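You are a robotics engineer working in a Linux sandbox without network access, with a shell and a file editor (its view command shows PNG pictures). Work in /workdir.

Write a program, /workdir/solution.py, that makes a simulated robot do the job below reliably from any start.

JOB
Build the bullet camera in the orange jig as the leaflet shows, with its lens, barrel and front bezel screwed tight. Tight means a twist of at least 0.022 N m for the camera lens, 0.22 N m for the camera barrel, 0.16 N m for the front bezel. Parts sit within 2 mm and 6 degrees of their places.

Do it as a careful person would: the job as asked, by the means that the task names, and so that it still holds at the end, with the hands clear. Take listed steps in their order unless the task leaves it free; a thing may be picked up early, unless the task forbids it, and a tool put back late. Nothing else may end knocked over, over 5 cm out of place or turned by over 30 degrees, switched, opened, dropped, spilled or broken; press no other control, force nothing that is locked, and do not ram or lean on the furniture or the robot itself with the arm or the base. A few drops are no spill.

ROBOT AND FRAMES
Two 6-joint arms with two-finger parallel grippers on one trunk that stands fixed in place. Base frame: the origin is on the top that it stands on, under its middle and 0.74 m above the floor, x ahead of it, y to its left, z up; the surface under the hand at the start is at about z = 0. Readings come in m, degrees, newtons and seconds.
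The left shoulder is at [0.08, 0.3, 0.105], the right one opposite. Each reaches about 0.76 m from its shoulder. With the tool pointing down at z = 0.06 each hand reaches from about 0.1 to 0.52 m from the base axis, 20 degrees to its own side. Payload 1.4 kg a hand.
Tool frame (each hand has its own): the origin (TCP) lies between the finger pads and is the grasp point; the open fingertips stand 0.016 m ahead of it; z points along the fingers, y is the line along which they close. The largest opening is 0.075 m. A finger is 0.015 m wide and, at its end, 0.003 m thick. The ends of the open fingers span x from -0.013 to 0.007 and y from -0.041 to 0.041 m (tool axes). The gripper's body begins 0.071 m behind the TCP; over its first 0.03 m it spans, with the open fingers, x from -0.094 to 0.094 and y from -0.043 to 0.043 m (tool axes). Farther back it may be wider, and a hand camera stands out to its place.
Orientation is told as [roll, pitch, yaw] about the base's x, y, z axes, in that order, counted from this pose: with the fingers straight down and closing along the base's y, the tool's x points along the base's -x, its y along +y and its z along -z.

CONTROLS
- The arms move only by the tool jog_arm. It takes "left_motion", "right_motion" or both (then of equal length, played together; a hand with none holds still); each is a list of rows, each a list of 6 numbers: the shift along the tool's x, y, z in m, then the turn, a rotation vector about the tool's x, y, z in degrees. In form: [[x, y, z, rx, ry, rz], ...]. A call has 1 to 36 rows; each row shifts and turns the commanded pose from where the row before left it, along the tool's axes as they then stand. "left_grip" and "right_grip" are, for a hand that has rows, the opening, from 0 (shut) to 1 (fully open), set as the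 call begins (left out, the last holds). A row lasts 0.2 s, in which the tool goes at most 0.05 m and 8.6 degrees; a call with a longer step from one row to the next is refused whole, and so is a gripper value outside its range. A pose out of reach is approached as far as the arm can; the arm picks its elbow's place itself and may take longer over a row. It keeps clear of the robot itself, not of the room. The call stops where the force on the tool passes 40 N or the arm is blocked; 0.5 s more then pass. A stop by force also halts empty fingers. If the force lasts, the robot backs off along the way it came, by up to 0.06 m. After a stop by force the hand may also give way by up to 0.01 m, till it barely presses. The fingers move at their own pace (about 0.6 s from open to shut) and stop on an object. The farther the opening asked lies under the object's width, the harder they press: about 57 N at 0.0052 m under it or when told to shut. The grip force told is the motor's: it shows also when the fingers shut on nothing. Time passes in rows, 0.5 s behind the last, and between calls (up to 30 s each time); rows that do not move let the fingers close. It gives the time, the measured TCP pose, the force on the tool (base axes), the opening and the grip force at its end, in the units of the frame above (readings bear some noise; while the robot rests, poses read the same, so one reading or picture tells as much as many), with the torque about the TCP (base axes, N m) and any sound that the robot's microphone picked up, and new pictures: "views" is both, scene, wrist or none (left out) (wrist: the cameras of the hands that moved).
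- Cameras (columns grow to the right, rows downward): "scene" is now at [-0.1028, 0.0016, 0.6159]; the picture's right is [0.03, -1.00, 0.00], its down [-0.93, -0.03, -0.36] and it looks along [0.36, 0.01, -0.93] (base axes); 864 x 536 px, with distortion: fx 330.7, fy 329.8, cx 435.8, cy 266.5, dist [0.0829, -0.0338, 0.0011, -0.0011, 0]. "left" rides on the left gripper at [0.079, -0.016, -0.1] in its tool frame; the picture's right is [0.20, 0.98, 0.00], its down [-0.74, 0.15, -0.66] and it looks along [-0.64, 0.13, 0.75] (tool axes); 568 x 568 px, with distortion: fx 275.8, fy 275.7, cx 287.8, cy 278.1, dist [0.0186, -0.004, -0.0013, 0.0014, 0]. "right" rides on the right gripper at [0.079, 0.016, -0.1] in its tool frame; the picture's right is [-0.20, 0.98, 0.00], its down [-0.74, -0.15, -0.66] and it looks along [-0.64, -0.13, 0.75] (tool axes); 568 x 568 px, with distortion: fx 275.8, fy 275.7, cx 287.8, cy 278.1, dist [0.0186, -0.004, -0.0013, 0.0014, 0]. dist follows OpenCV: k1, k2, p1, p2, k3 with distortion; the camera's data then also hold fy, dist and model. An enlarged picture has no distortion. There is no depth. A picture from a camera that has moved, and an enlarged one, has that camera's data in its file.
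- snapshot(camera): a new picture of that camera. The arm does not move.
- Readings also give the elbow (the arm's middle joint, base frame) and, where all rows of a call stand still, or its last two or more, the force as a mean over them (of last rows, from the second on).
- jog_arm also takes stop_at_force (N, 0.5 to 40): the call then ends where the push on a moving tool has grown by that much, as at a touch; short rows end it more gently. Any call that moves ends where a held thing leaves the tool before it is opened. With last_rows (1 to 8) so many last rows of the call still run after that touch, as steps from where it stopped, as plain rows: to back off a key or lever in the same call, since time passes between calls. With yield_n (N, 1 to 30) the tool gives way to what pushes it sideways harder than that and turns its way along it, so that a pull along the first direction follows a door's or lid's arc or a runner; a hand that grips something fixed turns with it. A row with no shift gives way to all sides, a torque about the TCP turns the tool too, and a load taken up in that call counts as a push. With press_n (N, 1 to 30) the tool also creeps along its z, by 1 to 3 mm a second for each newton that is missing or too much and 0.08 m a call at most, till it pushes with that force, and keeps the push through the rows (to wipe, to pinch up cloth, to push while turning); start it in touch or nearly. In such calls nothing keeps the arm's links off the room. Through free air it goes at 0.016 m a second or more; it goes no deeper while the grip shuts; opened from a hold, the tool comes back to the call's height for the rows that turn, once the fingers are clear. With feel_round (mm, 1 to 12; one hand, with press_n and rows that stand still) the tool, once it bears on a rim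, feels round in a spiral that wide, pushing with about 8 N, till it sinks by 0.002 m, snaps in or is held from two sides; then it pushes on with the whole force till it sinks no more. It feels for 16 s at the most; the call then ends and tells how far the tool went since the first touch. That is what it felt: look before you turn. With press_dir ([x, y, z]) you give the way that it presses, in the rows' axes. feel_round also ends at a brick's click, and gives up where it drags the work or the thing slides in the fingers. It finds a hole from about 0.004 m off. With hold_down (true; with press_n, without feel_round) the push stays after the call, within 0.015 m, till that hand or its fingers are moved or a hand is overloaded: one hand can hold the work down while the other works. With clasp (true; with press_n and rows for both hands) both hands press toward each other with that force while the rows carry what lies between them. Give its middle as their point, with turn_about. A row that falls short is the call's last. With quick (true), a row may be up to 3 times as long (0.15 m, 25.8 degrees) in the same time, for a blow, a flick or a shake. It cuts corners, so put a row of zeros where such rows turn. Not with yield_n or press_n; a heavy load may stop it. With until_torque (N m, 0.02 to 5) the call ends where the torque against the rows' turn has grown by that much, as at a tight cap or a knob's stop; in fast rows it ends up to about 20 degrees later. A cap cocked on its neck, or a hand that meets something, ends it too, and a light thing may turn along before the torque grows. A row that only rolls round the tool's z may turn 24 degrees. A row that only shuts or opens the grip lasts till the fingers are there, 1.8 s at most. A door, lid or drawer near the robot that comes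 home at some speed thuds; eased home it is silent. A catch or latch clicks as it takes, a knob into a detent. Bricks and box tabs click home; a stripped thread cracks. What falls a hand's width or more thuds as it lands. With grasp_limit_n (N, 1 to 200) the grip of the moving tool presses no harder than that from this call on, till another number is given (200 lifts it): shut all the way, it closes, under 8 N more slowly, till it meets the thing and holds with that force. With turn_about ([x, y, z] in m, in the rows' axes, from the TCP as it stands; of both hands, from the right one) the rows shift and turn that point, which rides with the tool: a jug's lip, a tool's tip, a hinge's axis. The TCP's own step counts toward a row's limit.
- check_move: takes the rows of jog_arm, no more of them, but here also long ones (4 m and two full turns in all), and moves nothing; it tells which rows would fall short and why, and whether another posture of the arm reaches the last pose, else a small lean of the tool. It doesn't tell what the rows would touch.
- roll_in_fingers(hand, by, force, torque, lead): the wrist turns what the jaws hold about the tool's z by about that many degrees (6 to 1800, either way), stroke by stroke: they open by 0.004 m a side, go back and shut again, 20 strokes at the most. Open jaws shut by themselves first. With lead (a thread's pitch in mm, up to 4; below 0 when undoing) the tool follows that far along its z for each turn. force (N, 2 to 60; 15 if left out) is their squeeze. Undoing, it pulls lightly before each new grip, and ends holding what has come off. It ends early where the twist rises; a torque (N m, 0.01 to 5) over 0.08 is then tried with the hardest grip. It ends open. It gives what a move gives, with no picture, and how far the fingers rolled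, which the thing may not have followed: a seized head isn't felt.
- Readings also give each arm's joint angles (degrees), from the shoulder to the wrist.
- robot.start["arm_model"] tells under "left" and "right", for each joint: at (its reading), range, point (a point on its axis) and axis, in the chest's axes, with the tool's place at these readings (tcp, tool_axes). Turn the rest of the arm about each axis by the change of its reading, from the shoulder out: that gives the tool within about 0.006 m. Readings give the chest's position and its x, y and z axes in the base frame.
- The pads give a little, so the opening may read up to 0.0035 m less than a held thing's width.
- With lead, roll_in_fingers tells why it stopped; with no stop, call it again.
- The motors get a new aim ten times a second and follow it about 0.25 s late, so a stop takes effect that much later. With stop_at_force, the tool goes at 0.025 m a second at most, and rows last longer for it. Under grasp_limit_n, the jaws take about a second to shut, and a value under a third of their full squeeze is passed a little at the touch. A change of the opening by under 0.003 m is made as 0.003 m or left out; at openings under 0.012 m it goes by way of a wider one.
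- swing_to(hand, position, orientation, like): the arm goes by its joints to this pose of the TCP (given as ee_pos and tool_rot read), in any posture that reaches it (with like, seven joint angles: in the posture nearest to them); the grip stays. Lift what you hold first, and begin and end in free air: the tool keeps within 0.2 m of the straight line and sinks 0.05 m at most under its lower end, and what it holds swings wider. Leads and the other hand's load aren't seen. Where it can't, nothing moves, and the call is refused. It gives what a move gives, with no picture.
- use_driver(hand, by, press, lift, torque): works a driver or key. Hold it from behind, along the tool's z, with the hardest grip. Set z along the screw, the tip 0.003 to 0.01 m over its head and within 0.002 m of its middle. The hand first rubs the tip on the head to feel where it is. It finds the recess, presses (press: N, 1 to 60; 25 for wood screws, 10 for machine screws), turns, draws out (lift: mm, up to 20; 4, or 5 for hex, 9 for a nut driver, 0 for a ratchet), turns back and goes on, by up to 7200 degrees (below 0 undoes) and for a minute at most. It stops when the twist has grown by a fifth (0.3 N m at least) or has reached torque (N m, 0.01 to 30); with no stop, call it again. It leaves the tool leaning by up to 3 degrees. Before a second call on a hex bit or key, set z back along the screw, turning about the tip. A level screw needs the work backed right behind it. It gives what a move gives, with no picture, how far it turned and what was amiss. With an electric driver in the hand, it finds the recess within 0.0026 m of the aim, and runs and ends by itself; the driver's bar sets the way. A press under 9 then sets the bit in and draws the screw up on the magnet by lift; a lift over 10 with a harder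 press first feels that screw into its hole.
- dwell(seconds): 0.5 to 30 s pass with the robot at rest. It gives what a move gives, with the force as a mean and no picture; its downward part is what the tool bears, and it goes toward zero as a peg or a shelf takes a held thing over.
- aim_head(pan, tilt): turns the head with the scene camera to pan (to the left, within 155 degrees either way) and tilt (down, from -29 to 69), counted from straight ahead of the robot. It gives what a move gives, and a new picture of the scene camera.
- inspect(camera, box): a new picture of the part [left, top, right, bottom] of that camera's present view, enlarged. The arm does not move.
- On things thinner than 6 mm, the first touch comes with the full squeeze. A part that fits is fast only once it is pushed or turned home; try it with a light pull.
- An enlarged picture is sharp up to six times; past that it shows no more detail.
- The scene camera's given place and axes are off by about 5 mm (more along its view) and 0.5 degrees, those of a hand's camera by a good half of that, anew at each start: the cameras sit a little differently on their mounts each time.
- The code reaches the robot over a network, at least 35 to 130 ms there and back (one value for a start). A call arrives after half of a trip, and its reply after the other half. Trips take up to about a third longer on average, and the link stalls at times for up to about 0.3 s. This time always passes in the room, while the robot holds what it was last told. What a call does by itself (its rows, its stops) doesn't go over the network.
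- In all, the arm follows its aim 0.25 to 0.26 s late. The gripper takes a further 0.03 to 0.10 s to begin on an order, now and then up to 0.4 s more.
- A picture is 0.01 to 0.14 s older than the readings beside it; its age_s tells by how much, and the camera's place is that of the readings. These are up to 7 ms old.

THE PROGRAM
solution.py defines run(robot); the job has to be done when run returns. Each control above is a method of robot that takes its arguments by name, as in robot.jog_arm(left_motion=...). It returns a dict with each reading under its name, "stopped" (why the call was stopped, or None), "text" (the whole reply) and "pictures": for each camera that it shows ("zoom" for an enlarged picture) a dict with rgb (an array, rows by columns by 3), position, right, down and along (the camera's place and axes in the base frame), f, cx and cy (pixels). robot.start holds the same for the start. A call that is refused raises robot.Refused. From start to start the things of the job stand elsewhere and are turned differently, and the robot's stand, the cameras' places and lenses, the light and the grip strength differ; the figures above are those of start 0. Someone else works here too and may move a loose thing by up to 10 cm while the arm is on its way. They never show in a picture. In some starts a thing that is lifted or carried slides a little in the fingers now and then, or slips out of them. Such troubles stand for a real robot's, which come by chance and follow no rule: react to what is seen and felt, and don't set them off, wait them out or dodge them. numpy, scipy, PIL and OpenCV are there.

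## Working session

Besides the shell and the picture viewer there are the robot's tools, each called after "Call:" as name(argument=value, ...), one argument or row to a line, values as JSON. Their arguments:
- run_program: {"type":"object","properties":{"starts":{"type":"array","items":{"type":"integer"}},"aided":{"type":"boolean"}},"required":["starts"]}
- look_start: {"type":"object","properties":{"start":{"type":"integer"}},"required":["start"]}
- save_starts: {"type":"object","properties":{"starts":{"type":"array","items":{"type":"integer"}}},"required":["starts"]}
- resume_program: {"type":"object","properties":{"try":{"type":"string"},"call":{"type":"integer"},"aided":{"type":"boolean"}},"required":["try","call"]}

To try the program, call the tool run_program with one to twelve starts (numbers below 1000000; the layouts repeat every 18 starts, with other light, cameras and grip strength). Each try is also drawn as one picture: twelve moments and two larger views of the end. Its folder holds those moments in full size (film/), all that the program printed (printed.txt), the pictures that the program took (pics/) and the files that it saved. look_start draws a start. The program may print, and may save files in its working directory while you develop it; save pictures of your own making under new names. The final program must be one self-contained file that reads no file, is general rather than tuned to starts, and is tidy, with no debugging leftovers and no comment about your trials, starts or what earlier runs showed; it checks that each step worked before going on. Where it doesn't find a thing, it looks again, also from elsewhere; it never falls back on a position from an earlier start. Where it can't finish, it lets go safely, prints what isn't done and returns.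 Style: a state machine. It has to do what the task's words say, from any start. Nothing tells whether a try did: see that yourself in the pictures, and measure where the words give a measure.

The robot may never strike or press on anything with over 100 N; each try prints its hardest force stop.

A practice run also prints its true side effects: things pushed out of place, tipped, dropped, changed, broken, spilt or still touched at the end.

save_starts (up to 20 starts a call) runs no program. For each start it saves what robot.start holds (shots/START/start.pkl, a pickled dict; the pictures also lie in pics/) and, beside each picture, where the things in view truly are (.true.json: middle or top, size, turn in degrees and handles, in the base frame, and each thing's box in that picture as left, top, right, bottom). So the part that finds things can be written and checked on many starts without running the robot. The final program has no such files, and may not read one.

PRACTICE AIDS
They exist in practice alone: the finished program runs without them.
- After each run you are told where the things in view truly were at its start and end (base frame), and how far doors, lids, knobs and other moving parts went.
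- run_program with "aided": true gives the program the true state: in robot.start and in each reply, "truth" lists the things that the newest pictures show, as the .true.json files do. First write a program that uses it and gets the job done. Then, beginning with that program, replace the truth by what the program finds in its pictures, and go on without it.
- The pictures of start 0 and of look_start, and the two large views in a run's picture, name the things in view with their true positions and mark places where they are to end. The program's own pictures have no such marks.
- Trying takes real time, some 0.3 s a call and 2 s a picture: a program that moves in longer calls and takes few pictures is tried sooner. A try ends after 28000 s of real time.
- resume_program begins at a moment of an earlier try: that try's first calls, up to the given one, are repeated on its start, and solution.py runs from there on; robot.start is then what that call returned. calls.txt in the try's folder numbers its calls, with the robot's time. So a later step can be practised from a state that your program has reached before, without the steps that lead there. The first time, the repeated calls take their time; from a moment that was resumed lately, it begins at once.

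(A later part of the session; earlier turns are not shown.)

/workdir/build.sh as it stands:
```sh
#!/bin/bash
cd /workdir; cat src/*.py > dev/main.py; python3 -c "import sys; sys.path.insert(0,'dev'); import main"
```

```bash
cd /workdir; ls; wc -l src/*.py; cat solution.py | tail -30; cat full.sh
```

```text
build.sh
dev
full.sh
lg.sh
mont.py
pic.py
pics
rep.py
runs
shots
sm.sh
solution.py
src
start0
t.py
t.sh
v.sh
   113 src/a_geom.py
   156 src/b1_shape.py
   165 src/b2_kinds.py
   113 src/c_arm.py
   176 src/d_vision.py
   109 src/e_search.py
   135 src/f_belief.py
   225 src/g_hand.py
   217 src/h_scene.py
   231 src/i_plan.py
   589 src/j_job.py
  2229 total
import sys; sys.path.insert(0,'/workdir/dev')
from hooks import *
cap_time(45);blind_checks(0.12)
@guarded
def run(robot):
    drops(robot,0.15);go(robot)
#!/bin/bash
# full.sh [run call [until]]: dev solution that runs the whole job, or from a checkpoint
cd /workdir; ./build.sh; a=""; [ -n "$1" ] && a=",('$1',$2)"
cat > solution.py <<EOT
import sys; sys.path.insert(0,'/workdir/dev')
from hooks import *
${3:+until($3)}
@guarded
def run(robot): go(robot$a)
EOT
```

```bash
cd /workdir; cat dev/hooks.py; cat src/j_job.py
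```

```text
"""dev only: logging by wrapping the program's methods"""
from util import *
import builtins,traceback
cv2.setNumThreads(1)
G=type('G',(),dict(n=0,pic=0,f=None,scene=None,truth={},t0=time.time(),last=None,save=True))
def L(*a):
    if G.f is None: G.f=open('log.txt','w');os.makedirs('fit',exist_ok=True)
    print('[%d]'%G.n,*a,file=G.f,flush=True)
def P(T): return '%s t%.1f y%.1f'%(T[:3,3].round(1),tilt_of(T)/DEG,yaw_of(T)/DEG)
def wrapm(cls,name):
    def deco(f):
        old=getattr(cls,name);setattr(cls,name,lambda *a,**k:f(old,*a,**k))
    return deco
@wrapm(Link,'__call__')
def _(old,s,control,**k):
    r=old(s,control,**k);G.n+=1
    if control=='jog_arm':
        h='left' if 'left_motion' in k else 'right'
        ex=[l for l in r['text'].split('\n') if l and not l.startswith(('left_','right_','chest','head','t:')) and 'allow' not in l]
        L(' jog',h[0],len(k[h+'_motion']),{a:(round(b,2) if isinstance(b,float) else b) for a,b in k.items() if 'motion' not in a} or '','F',r[h+'_ft_force'],r[h+'_wrist_torque'],'w%.1f'%(r[h+'_width']*1e3),r[h+'_grip_force'],'t',r['t'],r['stopped'] or '',ex or '')
    if control=='check_move' and 'every row' not in r['text']: L(' CHECK',r['text'][:260])
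    if 'truth' in r and control!='check_move':
        G.truth={}
        for t in r['truth']: G.truth.setdefault(t['name'],[]).append(t)
    return r
def TR(name): return ' | '.join('%s t%s y%s'%((np.array(t['centre'])*1e3).round(0),t['tilt'],t['yaw']) for t in G.truth.get(name,[]))
@wrapm(Scene,'_measure')
def _(old,s,view,shape,predict,others,*a):
    fit,noise=old(s,view,shape,predict,others,*a);g=predict();G.last=(fit,s.belief.surprise(g,fit.pose,noise),(apply(fit.pose,shape.middle)-apply(g.pose,shape.middle))[0],others)
    return fit,noise
def save(view,shape,pose,name,others=()):
    G.pic+=1
    if G.save:
        with open('fits.pkl','ab') as f: pickle.dump((G.pic,name,view.focal,view.centre,pose,view.pose,(lambda P:P[~view.clear(apply(pose,P),others)])(view.outline(shape,pose)[0])),f)
        im=draw(view,[(shape,pose)],1,True,others);cv2.imwrite('fit/%03d_%s.jpg'%(G.pic,name.replace(' ','_')),im)
    return '#%d'%G.pic
@wrapm(Scene,'sight')
def _(old,s,camera,view,thing,*a,**k):
    G.last=None;r=old(s,camera,view,thing,*a,**k)
    if G.last:
        f,sur,d,o=G.last;L('  see',camera.name[0],thing.kind.name,'ok' if r else 'NO','s%.2f v%.2f m%.1f'%(f.score,f.share_seen,sur),d.round(1),P(thing.pose),save(view,thing.shape,f.pose,thing.kind.name,o))
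    return r
@wrapm(Scene,'look_at_fingers')
def _(old,s,hand):
    r=old(s,hand);f,sur,d,o=G.last;L('  fingers',hand.side,r,'s%.2f m%.1f'%(f.score,sur),d.round(1));return r
@wrapm(main,'identify')
def _(old,view,kind,place,solids):
    r=old(view,kind,place,solids);L('  id',kind.name,place.round(0),'%.2f'%r[0],(P(r[1])+' '+save(view,kind.shape,inv(view.pose)@r[1],'id_'+kind.name,solids)) if r[0] else '');return r
def say(*a):
    L('SAY',*a)
    if not a[0].endswith(('in place.','is tight.')): builtins.print(a[0][:110])
main.print=say
def checkpoint(job,name,**extra):
    link=job.scene.link;r=link.robot;link.robot=None;link.readings.pop('pictures',None)
    pickle.dump((job,extra,G.n),open(name+'.pkl','wb'));link.robot=r;L('CHECKPOINT',name)
def restore(path,robot):
    job,extra,G.n=pickle.load(open(path,'rb'));job.scene.link.robot=robot;job.scene.link.readings.update(robot.start)
    K={k.name:k for k in Scene.KINDS}
    for t in job.scene.things: t.kind=K[t.kind.name];t.shape=t.kind.shape;t.fitted=t in job.fitted;t.__dict__.setdefault('likeness',float(t.__dict__.get('found',0)));t.__dict__.setdefault('last_seen',np.zeros(3))
    return job,extra
@wrapm(Hand,'settle')
def _(old,s,pose,*a,**k):
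    G.target=pose;G.errs=[polar(s,pose)]
    try: return old(s,pose,*a,**k)
    finally: L(' settled',*G.errs);G.target=None
G.target=None
def polar(h,pose): return (turn(Z,-h.joints[0])[:3,:3]@h.error(pose)).round(1)
@wrapm(Hand,'_jog')
def _(old,s,*a,**k):
    r=old(s,*a,**k)
    if G.target is not None: G.errs+=[polar(s,G.target),'%.2f'%(s.lag[0]/DEG)]
    return r
@wrapm(Planner,'move')
def _(old,s,part,start,goal,*a,**k):
    t=time.time();m=old(s,part,start,goal,*a,**k)
    L('plan',part.kind.name,'%.1f %.1fs'%(m.cost if m else np.inf,time.time()-t),m and(m.hand.side,'aside' if m.aside else '','lean %.0f'%(180-tilt_of(m.grasp)/DEG),*[str((m.hand.joints_for(T@m.grasp)/DEG).round()) for T in(start,m.goal)]));return m
def snap(j,cam,pts,name,m=6):
    pts=np.atleast_2d(pts);v=cam.look(np.vstack([pts+m*w for w in(X,-X,Y,-Y)]));G.pic+=1
    cv2.imwrite('fit/%03d_%s.jpg'%(G.pic,name),(255*(np.clip(v.image[...,::-1],0,255)/255)**.7).astype(np.uint8));L('snap',name,'#%d'%G.pic)
def guarded(f):
    def run(robot):
        try: f(robot)
        except Exception as e: L('EXC',repr(e),[(f.name,f.lineno) for f in traceback.extract_tb(e.__traceback__) if f.name not in('_','<lambda>')]);builtins.print('EXC',repr(e))
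    return run
@wrapm(Planner,'routes')
def _(old,s,hand,goal,solids,*a,**k):
    t=time.time()
    for p in old(s,hand,goal,solids,*a,**k):
        t=time.time()-t;r=s.clearance(hand,p,solids)
        if t>1.5 or r.min()<min(r[0],r[-1],18)-1: L(' route',hand.side,'%.1fs'%t,r[0].round(),r.min().round(),r[-1].round())
        yield p;t=time.time()

STATES='begin calibrate choose search approach grasp lift set_aside carry insert let_go centre_ring check seated reach_for_thread run_down tighten recover finish'.split()
def _st(name):
    old=getattr(Job,name)
    def f(s):
        if name in('choose','carry','insert','reach_for_thread','recover','grasp','check'):
            os.makedirs('ck',exist_ok=True);link=s.scene.link;r=link.robot;link.robot=None;link.readings.pop('pictures',None)
            pickle.dump((s,name,G.n),open('ck/%d.pkl'%G.n,'wb'));link.robot=r
        p=s.part;extra=''
        if name in('seated',): extra=P(inv(s.goal(s.step.seat))@p.pose)
        L('==',name,len(s.fitted),p and p.kind.name,s.hand.side[0],'%.0fs'%(time.time()-G.t0),extra,TR(p.kind.name) if p and G.truth else '')
        return old(s)
    setattr(Job,name,f)
for n in STATES:
    if hasattr(Job,n): _st(n)
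@wrapm(Job,'lower')
def _(old,s,tool,*a,**k):
    G.low=[];G.lowtool=tool;r=old(s,tool,*a,**k);L(' lower %.1f'%r,'errs',np.round(G.low,1));G.low=None;return r
G.low=None
@wrapm(Hand,'glide')
def _(old,s,*p,**k):
    r=old(s,*p,**k)
    if G.low is not None: G.low.append(s.error(p[-1])[2])
    return r
def go(robot,ck=None):
    if not ck: j=Job(robot)
    else:
        j,name=restore(sorted(glob.glob('/workdir/runs/%s*/ck/%s.pkl'%ck),key=len)[0],robot)
        for t in j.scene.things: t.unknown.belief=j.scene.belief
        Job.begin=getattr(Job,name)
    for c in [j.scene.head.camera]+[h.camera for h in j.scene.hands]: c.lens={k:v for k,v in c.lens.items() if k!='rgb'}
    j.run()
def until(n):
    old=Job.choose
    Job.choose=lambda s: None if len(s.fitted)>=n else old(s)
def drops(robot,p=0.35):
    """practice: lets go of some parts on the way, to exercise the recovery"""
    rng=np.random.default_rng(int(abs(sum(robot.start['left_ee_pos'])+3*sum(robot.start['right_ee_pos']))*1e5))
    todo={i for i in range(13) if rng.random()<p and i not in(0,2)};L('DROPS',sorted(todo));G.drop=None
    @wrapm(Job,'carry')
    def _(old,s):
        if len(s.fitted) in todo: todo.remove(len(s.fitted));G.drop=s.hand
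        try: return old(s)
        finally: G.drop=None
    @wrapm(Hand,'_jog')
    def _(old,s,aims,**k):
        if G.drop is not s or len(aims)<8: return old(s,aims,**k)
        G.drop=None;n=min(int(rng.integers(2,6)),len(aims)-5);old(s,aims[:n]);L('DROP',s.load.kind.name,s.load.pose[:3,3].round())
        old(s,aims[n:n+2],**{s.side+'_grip':min(1,(s.opening+8)/75)});s.aim=s.read_pose
        return 'practice drop'
def miss_first(offset,n=1):
    """practice: aims the first n insertions off by this much (tool axes)"""
    G.miss=n
    @wrapm(Job,'holding')
    def _(old,s,goal):
        T=old(s,goal)
        return shift(T[:3,:3]@np.array(offset,float)*[1,1,0])@T if G.miss>0 else T
    @wrapm(Job,'lower')
    def _(old,s,tool):
        e=[]
        og=Hand.glide
        def gl(h,*p,**k):
            r=og(h,*p,**k);e.append((tool[:3,:3].T@(h.error(tool)*[1,1,0]))[:2]);return r
        Hand.glide=gl
        try: r=old(s,tool)
        finally: Hand.glide=og
        L(' lateral',np.round(e,1).tolist(),'w%.1f'%s.hand.opening)
        if s.hand.load: G.miss-=1
        return r
def window(offsets):
    def ins(s):
        hand,part,step=s.hand,s.part,s.step
        s.look_at_work();hand.settle(s.holding(s.goal(step.entry+1.5)),0.8);s.scene.look(hand.camera,*s.guides,part,least=0.35)
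        for o in offsets:
            R=hand.pose[:3,:3];off=shift(R@np.array([*o,0.])*[1,1,0])
            hand.settle(off@s.holding(s.goal(step.entry+1.5)),0.3);snap(s,hand.camera,part.middle,'a',20);a=TR('lens hood')
            T=s.holding(s.goal(step.entry-2));hand.glide(off@T,pace=1.8,rest=1);e=(R.T@hand.error(T)).round(1)
            T=s.holding(s.goal(step.entry-5.5));hand.glide(off@T,pace=1.8,rest=1);e2=(R.T@hand.error(T)).round(1)
            snap(s,hand.camera,part.middle,'b',20);L('WIN',o,e,e2,a,'->',TR('lens hood'),TR('camera lens'))
            hand.glide(off@s.holding(s.goal(step.entry+3)),pace=3,rest=1)
    Job.insert=ins
def sinktest():
    def ins(s):
        rng=np.random.default_rng(1);l,r=s.scene.hands
        Tl=s.holding(s.goal(s.step.entry+14))
        for hand,T in (l,Tl),(r,shift([220,-150,110])@turn(Z,.5)@turn(Y,np.pi)),(r,shift([430,-100,110])@turn(Z,.2)@turn(Y,np.pi-.3)):
            if hand is r: s.pilot.travel(r,T)
            for share in (0,0.5,0.8):
                E=[]
                for i in range(4):
                    hand.glide(shift(rng.normal(0,2,3))@lift(9)@T,rest=1)
                    P0=lift(7 if share else 0)@T
                    hand.settle(shift(rng.normal(0,.4,3))@P0,0.8);hand.settle(P0)
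                    for a in (4.7,2.3,0) if share else ():
                        hand.glide(lift(a)@T,pace=1.8,rest=1);hand.trim(share)
                    for a in (-3,-6): hand.glide(lift(a)@T,pace=1.8,rest=1);E.append(polar(hand,lift(a)@T))
                E=np.array(E);L('SINK',hand.side,share,np.sqrt((E**2).mean(0)).round(2),abs(E).max(0))
    Job.insert=ins
def cap_time(minutes):
    @wrapm(Link,'__call__')
    def _(old,s,control,**k):
        if time.time()-G.t0>minutes*60: raise TimeoutError('dev cap')
        return old(s,control,**k)
def blind_checks(p=0.15):
    rng=np.random.default_rng(int(time.time()*1e3)%100000);G.blind=False
    @wrapm(Job,'check')
    def _(old,s):
        G.blind=rng.random()<p;return old(s)
    @wrapm(Job,'look_at_work')
    def _(old,s,**k):
        r=old(s,**k)
        if G.blind: G.blind=False;L('BLIND');return False
        return r


class Pilot(Planner):
    """Takes the hands through the air."""

    def park(self, hand):
        goal = hand.arm.true_pose(self.parked(hand))
        if norm(hand.error(goal)) > 10:
            self.travel(hand, goal, has_way=False)

    def travel(self, hand, goal, has_way=True):
        """Takes a hand to a pose. If it has the right of way, the other hand, when empty, makes room."""
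        other = self.other(hand)
        yielding = [other] if has_way and not other.load else []
        for path in islice(self.routes(hand, goal, self.obstacles(hand, *yielding)), 3):
            room = self.clearance(hand, path, other.solids(self.ARM_MARGIN))
            if yielding and (room.min() < min(25, room[0] - 1) or room[-1] < 25):
                self.park(other)
            if hand.can_follow(path):
                hand.expect_no(hand.follow(path, rest=2))
                hand.trim(0.35)
                return
            if yielding:
                self.park(other)
        hand.troubles.append(goal)
        raise NoWay(f"no free way was found for the {hand.side} hand")

    def go_and_see(self, hand, things, distance, **wishes):
        """Takes a hand to where its camera sees the things; tells whether there was a way."""
        for pose in self.viewpoints(hand, things, distance, **wishes)[:5]:
            with suppress(NoWay):
                if norm(hand.error(pose)) > 1:
                    self.travel(hand, pose)
                return True
        return False

    def withdraw(self, hand, height):
        """Takes a hand straight up, till it is clear of this height."""
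        tool = hand.pose
        rise = self.raised(hand, tool, height)[2, 3] - tool[2, 3]
        steps = lift(np.linspace(0, rise, 2 + int(rise / 10))[1:])
        return hand.glide(*(self.raised(hand, step @ tool, -np.inf) for step in steps), pace=7, rest=2)

    def scout(self, thing):
        """Seeks a thing with the hands' cameras: where it has seemed to be, then mostly where the head can't see."""
        scene, before = self.scene, thing.pose
        solids = scene.solids(thing)
        spots = table_grid(15) + 8 * Z
        spots = spots[np.min([shape.distance(apply(inv(pose), spots)) for shape, pose in solids], axis=0) > -1]
        plain = in_sight(spots + 2 * Z, scene.head.pose[:3, 3], solids)
        chances = np.where(plain, 0.15, 1) / (1 + (norm(spots - thing.last_seen) / 200) ** 4)
        leads = [thing.last_seen, thing.middle]
        for _ in range(9):
            spot = leads.pop() * [1, 1, 0] + 8 * Z if leads else self.random.choice(spots, p=chances / chances.sum())
            hand = min(scene.hands, key=lambda hand: norm(spot - hand.arm.foot) + self.random.uniform(0, 400))
            thing.unknown.value[:] = shift(spot)
            if self.go_and_see(hand, [thing], 260):
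                view = hand.camera.look(spot + 130 * np.array([X, -X, Y, -Y]))
                if any(scene.find(thing, hand.camera, [view], 0.56, thorough) for thorough in (False, True)):
                    return
                seen = apply(inv(view.pose), spots + 2 * Z)
                chances[view.clear(seen, scene.solids(thing)) & (seen[:, 2] < 420)] *= 0.05
        thing.unknown.value[:] = before


# ---------------------------------------------------------------- the job

@dataclass
class Thread:
    pitch: float
    squeeze: float  # newtons with which it is run down, so that the fingers slip when it is home
    torque: float   # N m to which it is tightened: what is asked, and a margin for the wrist's friction
    TURNS = 3


@dataclass
class Step:
    """One part's place in the camera, with the heights of its foot in the tail cap's axes."""
    kind: Kind
    guides: tuple           # what is looked at to put it there; it is centred on the first
    entry: float            # where it first meets what is there
    release: float          # where the fingers let go
    seat: float             # where it is home
    x: float = 0
    thread: Thread = None


STEPS = (Step(CAP, (JIG,), 8, 0, 0),
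         Step(RING, (CAP,), 39, 36.2, 23.2),
         Step(POWER, (CAP,), 77, 40, 39),
         Step(BRASS, (CAP, POWER), 77, 47, 40.6, x=-17),
         Step(BRASS, (CAP, POWER), 77, 47, 40.6, x=17),
< truncated lines 297-495 >
...obstacles = [part for part in self.loose
                     if part.found and part is not self.part and gap(part.shape, part.pose, site) < 1]
        self.making_room = bool(obstacles)
        self.part = max(obstacles, key=lambda part: part.top, default=self.part)
        return self.approach

    def search(self):
        for hand in self.scene.hands:
            self.pilot.park(hand)
        self.scene.survey()
        if not self.part.is_sure:
            self.pilot.scout(self.part)
        if not self.part.found:
            self.part.mistaken_at.clear()
            raise Setback(f"the {self.part.kind.name} was not found")
        return self.choose

    # ------------------------------------------------------------ fetching a part

    def approach(self):
        """Brings a hand over the part and looks at it closely."""
        part, before = self.part, self.part.pose
        self.move = self.plan()
        if self.move:
            self.hand, self.making_room = self.move.hand, self.move.aside
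            self.pilot.travel(self.hand, self.pilot.raised(self.hand, part.pose @ self.move.grasp, part.top + 15))
            self.open_fingers()
        else:
            self.hand = min(self.scene.hands, key=lambda hand: norm(part.middle - hand.arm.foot))
            self.pilot.go_and_see(self.hand, [part], 180)
            for other in self.loose:
                if other.found and 0 < norm(other.middle - part.middle) < 80 and self.hand.camera.faces(other.middle):
                    self.scene.examine(self.hand.camera, other)
        if not self.scene.examine(self.hand.camera, part):
            raise Setback(f"the {part.kind.name} is not seen where it was")
        if part.kind is self.step.kind and self.sits():
            return self.seated
        if norm(np.diff(apply(np.array([before, part.pose]), part.shape.skin), axis=0)).max() > 6:
            raise Setback(f"the {part.kind.name} lies otherwise than it seemed to")
        if not self.move:
            raise Setback(f"there is no way to take the {part.kind.name}")
        descent = np.linspace(self.hand.aimed_joints, self.hand.joints_for(part.pose @ self.move.grasp), 5)
        if not self.hand.can_follow(descent):
            raise Setback(f"the {self.hand.side} arm does not get down to the {part.kind.name}")
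        return self.grasp

    def grasp(self):
        scene, hand, part = self.scene, self.hand, self.part
        tool = part.pose @ self.move.grasp
        rise = self.pilot.raised(hand, tool, part.top + 5)[2, 3] - tool[2, 3]
        hand.settle(self.pilot.raised(hand, self.above(tool, rise), 0), 1)
        if not scene.look(hand.camera, part)[0]:
            raise Setback(f"the {part.kind.name} has moved")
        tool = part.pose @ self.move.grasp
        hand.glide(self.above(tool, min(15, hand.error(tool)[2])), pace=5)
        if self.lower(tool) > 3:
            raise Setback(f"the fingers did not get round the {part.kind.name}")
        hand.settle(tool, 0.7, 2)
        hand.grip(0, part.kind.squeeze)
        if not hand.grips(part):
            raise Setback(f"the fingers missed the {part.kind.name}")
        scene.take_in_hand(hand, part)
        return self.lift

    def lift(self):
        hand, part = self.hand, self.part
        rises = np.arange(22, 80, 5)
        free = gap(part.shape, lift(rises) @ part.pose, self.scene.solids(part, *self.scene.hands)) > 6
        hand.expect_no(self.pilot.withdraw(hand, part.pose[2, 3] + rises[free.argmax()]))
        if not self.scene.look(hand.camera, part, least=0.35, any_turn=True)[0] or not hand.grips(part):
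            raise Setback(f"the {part.kind.name} is not in the fingers as it should be")
        return self.set_aside if self.making_room else self.carry

    def set_aside(self):
        """Puts the held part on the table."""
        hand, part, pilot = self.hand, self.part, self.pilot
        tool = pilot.putting_down(hand, [self.move.goal] if self.move.aside else [])
        pilot.travel(hand, pilot.raised(hand, tool, 12))
        self.lower(tool)
        self.open_fingers()
        hand.load = None
        part.pass_to(None, spread(1, 2, 2, 2))
        pilot.withdraw(hand, part.top + 15)
        self.scene.examine(hand.camera, part)
        print(f"The {part.kind.name} was set aside.")
        return self.choose

    # ------------------------------------------------------------ fitting a part

    def carry(self):
        """Brings the part over its place, and the other hand's camera beside it."""
        hand, part, step, pilot = self.hand, self.part, self.step, self.pilot
        tool = self.move.goal @ inv(part.unknown.value)
        if not pilot.can_place(hand, tool, step.entry + 3 - step.release):
            return self.set_aside
        pilot.travel(hand, pilot.raised(hand, tool, max(thing.top for thing in self.fitted + self.guides) + 15))
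        self.scene.look(hand.camera, *self.guides, part, least=0.35)
        hand.expect_no(hand.glide(self.holding(self.goal(step.entry + 4)), pace=5))
        pilot.go_and_see(pilot.other(hand), [self.guides[0], part], 250,
                         avoid=hand.camera.guess().pose[:3, 3] - part.middle)
        return self.insert

    def insert(self):
        """Lowers the part to its place; where it is held up, it is lifted, measured and tried again."""
        hand, part, step = self.hand, self.part, self.step
        for attempt in range(5):
            aside = shift(apply(turn(Z, 2.4 * attempt), 0.7 * max(0, attempt - 1) * X)[0])
            if not self.look_at_work():
                raise Setback(f"the {part.kind.name} is not seen in the fingers")
            hand.settle(aside @ self.holding(self.goal(step.entry + 1.5)), 0.8)
            self.scene.look(hand.camera, *self.guides, part, least=0.35)
            hand.settle(aside @ self.holding(self.goal(step.entry + 1.5)))
            if self.goes_on(aside) or not hand.grips(part):
                return self.let_go
            hand.glide(self.holding(self.goal(step.entry + 3)), pace=3, rest=1)
            self.allow_for_play()
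            part.loosen(spread(0.3, 1, 2, 0.5))
        raise Setback(f"the {part.kind.name} does not go on")

    def let_go(self):
        hand, part, step = self.hand, self.part, self.step
        self.open_fingers()
        hand.load = None
        fall = 0 if step.thread else (inv(self.goal(step.seat)) @ part.pose)[2, 3]
        part.pass_to(self.fitted[0] if self.fitted else self.guides[0], spread(0.7, 2 + abs(fall) / 3, 1.5, 1.5))
        part.unknown.value[:] = lift(-fall) @ part.unknown.value
        return self.check

    def centre_ring(self):
        """Frees a ring that hangs on the tail cap's neck, by a light pinch of the shoulder under it."""
        ring, cap, pilot = self.part, self.fitted[0], self.pilot

        def merit(choice):
            tools = lift([0, 15]) @ cap.pose @ choice[1]
            return min(*choice[0].arm.slack(tools), 2 * DEG) + abs(tools[0, :3, 1] @ ring.pose[:3, 2]) / 10

        hand, hold = max(product(self.scene.hands, lift(4) @ grasps(CAP)[:, :3, 0].reshape(-1, 4, 4)), key=merit)
        self.hand = hand
        pilot.travel(hand, pilot.raised(hand, cap.pose @ hold, cap.top + 8))
        hand.grip(hand.WIDEST)
        self.scene.look(hand.camera, cap, ring)
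        hand.expect_no(hand.glide(lift(15) @ cap.pose @ hold, pace=5))
        if self.lower(cap.pose @ hold) < 3:
            hand.grip(0, 6)
            hand.grip(hand.WIDEST)
            ring.put(lift(self.step.seat), spread(1, 3, 6, 1), cap)
        return self.check

    def check(self):
        """Lifts the hand off, and makes sure that the part sits; if it does not seem to, also from elsewhere."""
        part, pilot = self.part, self.pilot
        watcher = pilot.other(self.hand)
        self.allow_for_play()
        pilot.withdraw(self.hand, max(thing.top for thing in self.fitted + [part]) + 20)
        expected = part.unknown.guess()
        doubt = self.scene.belief.doubt(expected)
        seen = self.look_at_work(least=0.5)
        if not seen or not self.sits():
            part.put(expected.pose, doubt, part.carrier)
            pilot.go_and_see(watcher, [part], 220, avoid=watcher.camera.guess().pose[:3, 3] - part.middle)
            seen = self.look_at_work(least=0.55 if seen else 0.45)
        if not seen or not self.sits():
            part.loosen(spread(2, 5, 10, 2))
            raise Setback(f"the {part.kind.name} does not sit in its place")
        return self.seated

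    def seated(self):
        if self.step.thread and not (self.part.tight and self.sits_at(self.step.seat, self.step.seat)):
            return self.reach_for_thread
        print(f"The {self.part.kind.name} is {'tight' if self.step.thread else 'in place'}.")
        self.part.fitted = True
        self.fitted.append(self.part)
        self.setbacks = 0
        for hand in self.scene.hands:
            hand.troubles.clear()
        return self.choose

    # ------------------------------------------------------------ screwing

    def arc(self, hand):
        """The longest row of upright tool poses, clockwise round the part, that a hand can pass through."""
        part = self.part
        axis = shift(part.middle) @ shift(-self.goal(0)[:3, 3]) @ self.goal(-part.shape.middle[2])
        tools = axis @ grasps(part.kind)[0, 0, 0] @ turn(Z, np.arange(0, 360, 5) * DEG)
        free = hand.arm.slack(lift([[0], [4]]) @ tools).min(0) > DEG
        order = np.roll(np.arange(len(tools)), -free.argmin())
        row = max(np.split(order, np.flatnonzero(~free[order])), key=len)[1:]
        return tools[row[max(0, len(row) - 41) // 2:][:41]]

    def reach_for_thread(self):
        """Puts the open fingers of the better placed hand round the part."""
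        part, pilot = self.part, self.pilot
        self.hand = hand = max(self.scene.hands, key=lambda hand: len(self.arc(hand)) + 3 * (hand is self.hand))
        if len(self.arc(hand)) < 6:
            raise Setback(f"no hand can turn the {part.kind.name}")
        pilot.park(pilot.other(hand))
        pilot.travel(hand, pilot.raised(hand, max(self.arc(hand), key=hand.arm.slack), part.top + 12))
        self.open_fingers()
        if not self.scene.look(hand.camera, *self.guides, part)[-1] or not self.sits():
            raise Setback(f"the {part.kind.name} has left its place")
        tool = min(self.arc(hand), key=lambda tool: abs(yaw_of(inv(hand.pose) @ tool)))
        hand.settle(pilot.raised(hand, tool, part.top + 4), 1)
        hand.expect_no(hand.glide(pilot.raised(hand, lift(8) @ tool, 0), tool, pace=4, rest=1))
        part.tight, self.turned = False, 0
        return self.run_down

    def swing_back(self):
        """Turns the open hand back to the start of its arc, and gives the arc."""
        hand, arc = self.hand, self.arc(self.hand)
        way = hand.joints_for(arc[::-1])
        way = way[way[:, 5] <= max(hand.joints[5], way[-1, 5])]
        hand.expect_no(hand.follow(np.vstack([hand.aimed_joints, way]), pace=8, rest=1))
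        hand.settle(arc[0], 0.7, 2)
        return arc

    def grip_to_turn(self, force):
        self.hand.grip(0, force)
        if not self.hand.grips(self.part):
            raise Setback(f"the fingers missed the {self.part.kind.name}")

    def run_down(self):
        """One stroke with a light grip, which ends early if the thread gets stiff."""
        hand, part, thread = self.hand, self.part, self.step.thread
        arc = self.swing_back()
        self.grip_to_turn(thread.squeeze)
        way = np.vstack([hand.aimed_joints, hand.joints_for(lift(-np.linspace(0, 1.2, len(arc))) @ arc)])
        stiff = hand.follow(way, pace=8, rest=1, until_torque=min(0.08, thread.torque * 0.6))
        if not hand.grips(part):
            raise Setback(f"the {part.kind.name} has left the fingers")
        turns = (yaw_of(inv(arc[0]) @ hand.pose) + 0.1) % (2 * np.pi) / (2 * np.pi)
        self.turned += turns
        part.unknown.value[2, 3] = max(self.step.seat, part.unknown.value[2, 3] - thread.pitch * turns)
        self.open_fingers()
        return self.tighten if stiff or self.turned > thread.TURNS + 0.2 else self.run_down

    def tighten(self):
        """Turns on in small steps with a firm grip, bearing down, till the wrist feels the torque twice."""
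        hand, part, thread = self.hand, self.part, self.step.thread
        start = self.swing_back()[0]
        twists = []
        for angle in np.arange(1, 21) * 2 * DEG:
            if len(twists) == 3:
                self.grip_to_turn(30 if thread.torque > 0.2 else 20)
            hand.expect_no(hand.glide(lift(-1.5 * (len(twists) >= 3)) @ start @ turn(Z, angle), rest=2))
            twists.append(hand.reading("wrist_torque")[2])
            felt = np.array(twists[3:]) - np.mean(twists[:3])
            part.tight = len(felt) > 1 and felt[-2:].min() > thread.torque
            if part.tight or len(felt) > 6 and felt[-3:].mean() < 0.4 * thread.torque:
                break
        self.open_fingers()
        self.turned += 0.25
        if part.tight:
            part.loosen(spread(0.3, 1.5, 0.5, 0))
            return self.check
        if self.turned > 3 * thread.TURNS:
            raise Setback(f"the {part.kind.name} does not get tight")
        return self.run_down

    # ------------------------------------------------------------ trouble, and the end

    def recover(self):
        """Sorts out what the hand holds, and takes up the work again."""
        hand, part = self.hand, self.part
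        self.allow_for_play()
        with suppress(Setback):
            self.pilot.park(self.pilot.other(hand))
        if hand.load:
            hand.grip(0, part.kind.squeeze)
            if hand.grips(part):
                part.loosen(spread(1, 2, 4, 1))
                self.making_room |= self.setbacks % 3 == 0
                return self.lift
            if self.fitted and self.is_over_its_place() and not self.making_room:
                return self.let_go
            hand.load = None
            part.lose()
        elif self.setbacks % 5 == 0 and part in self.loose and part.found and not part.carrier:
            part.dismiss()
        hand.grip(hand.opening + 2 * PLAY * (hand.reading("grip_force") > 1))
        self.pilot.withdraw(hand, 125)
        hand.trim(0.8)
        return self.choose

    def finish(self):
        """Puts down what is held, takes the hands clear and reports."""
        if self.hand.load:
            with suppress(Setback):
                self.pilot.withdraw(self.hand, 125)
                self.set_aside()
        for hand in self.hand, self.pilot.other(self.hand):
            with suppress(Setback):
                hand.grip(hand.opening + 2 * PLAY)
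                self.pilot.park(hand)
        undone = [step.kind.name for step in STEPS[len(self.fitted):]]
        print(f"Not done: {', '.join(undone)}." if undone else "The camera is built.")


def run(robot):
    Job(robot).run()
```

```bash
cd /workdir; ./build.sh; sed -i 's/cap_time(45)/cap_time(62)/' solution.py; cat solution.py; nproc
```

```text
import sys; sys.path.insert(0,'/workdir/dev')
from hooks import *
cap_time(62);blind_checks(0.12)
@guarded
def run(robot):
    drops(robot,0.15);go(robot)
2
```

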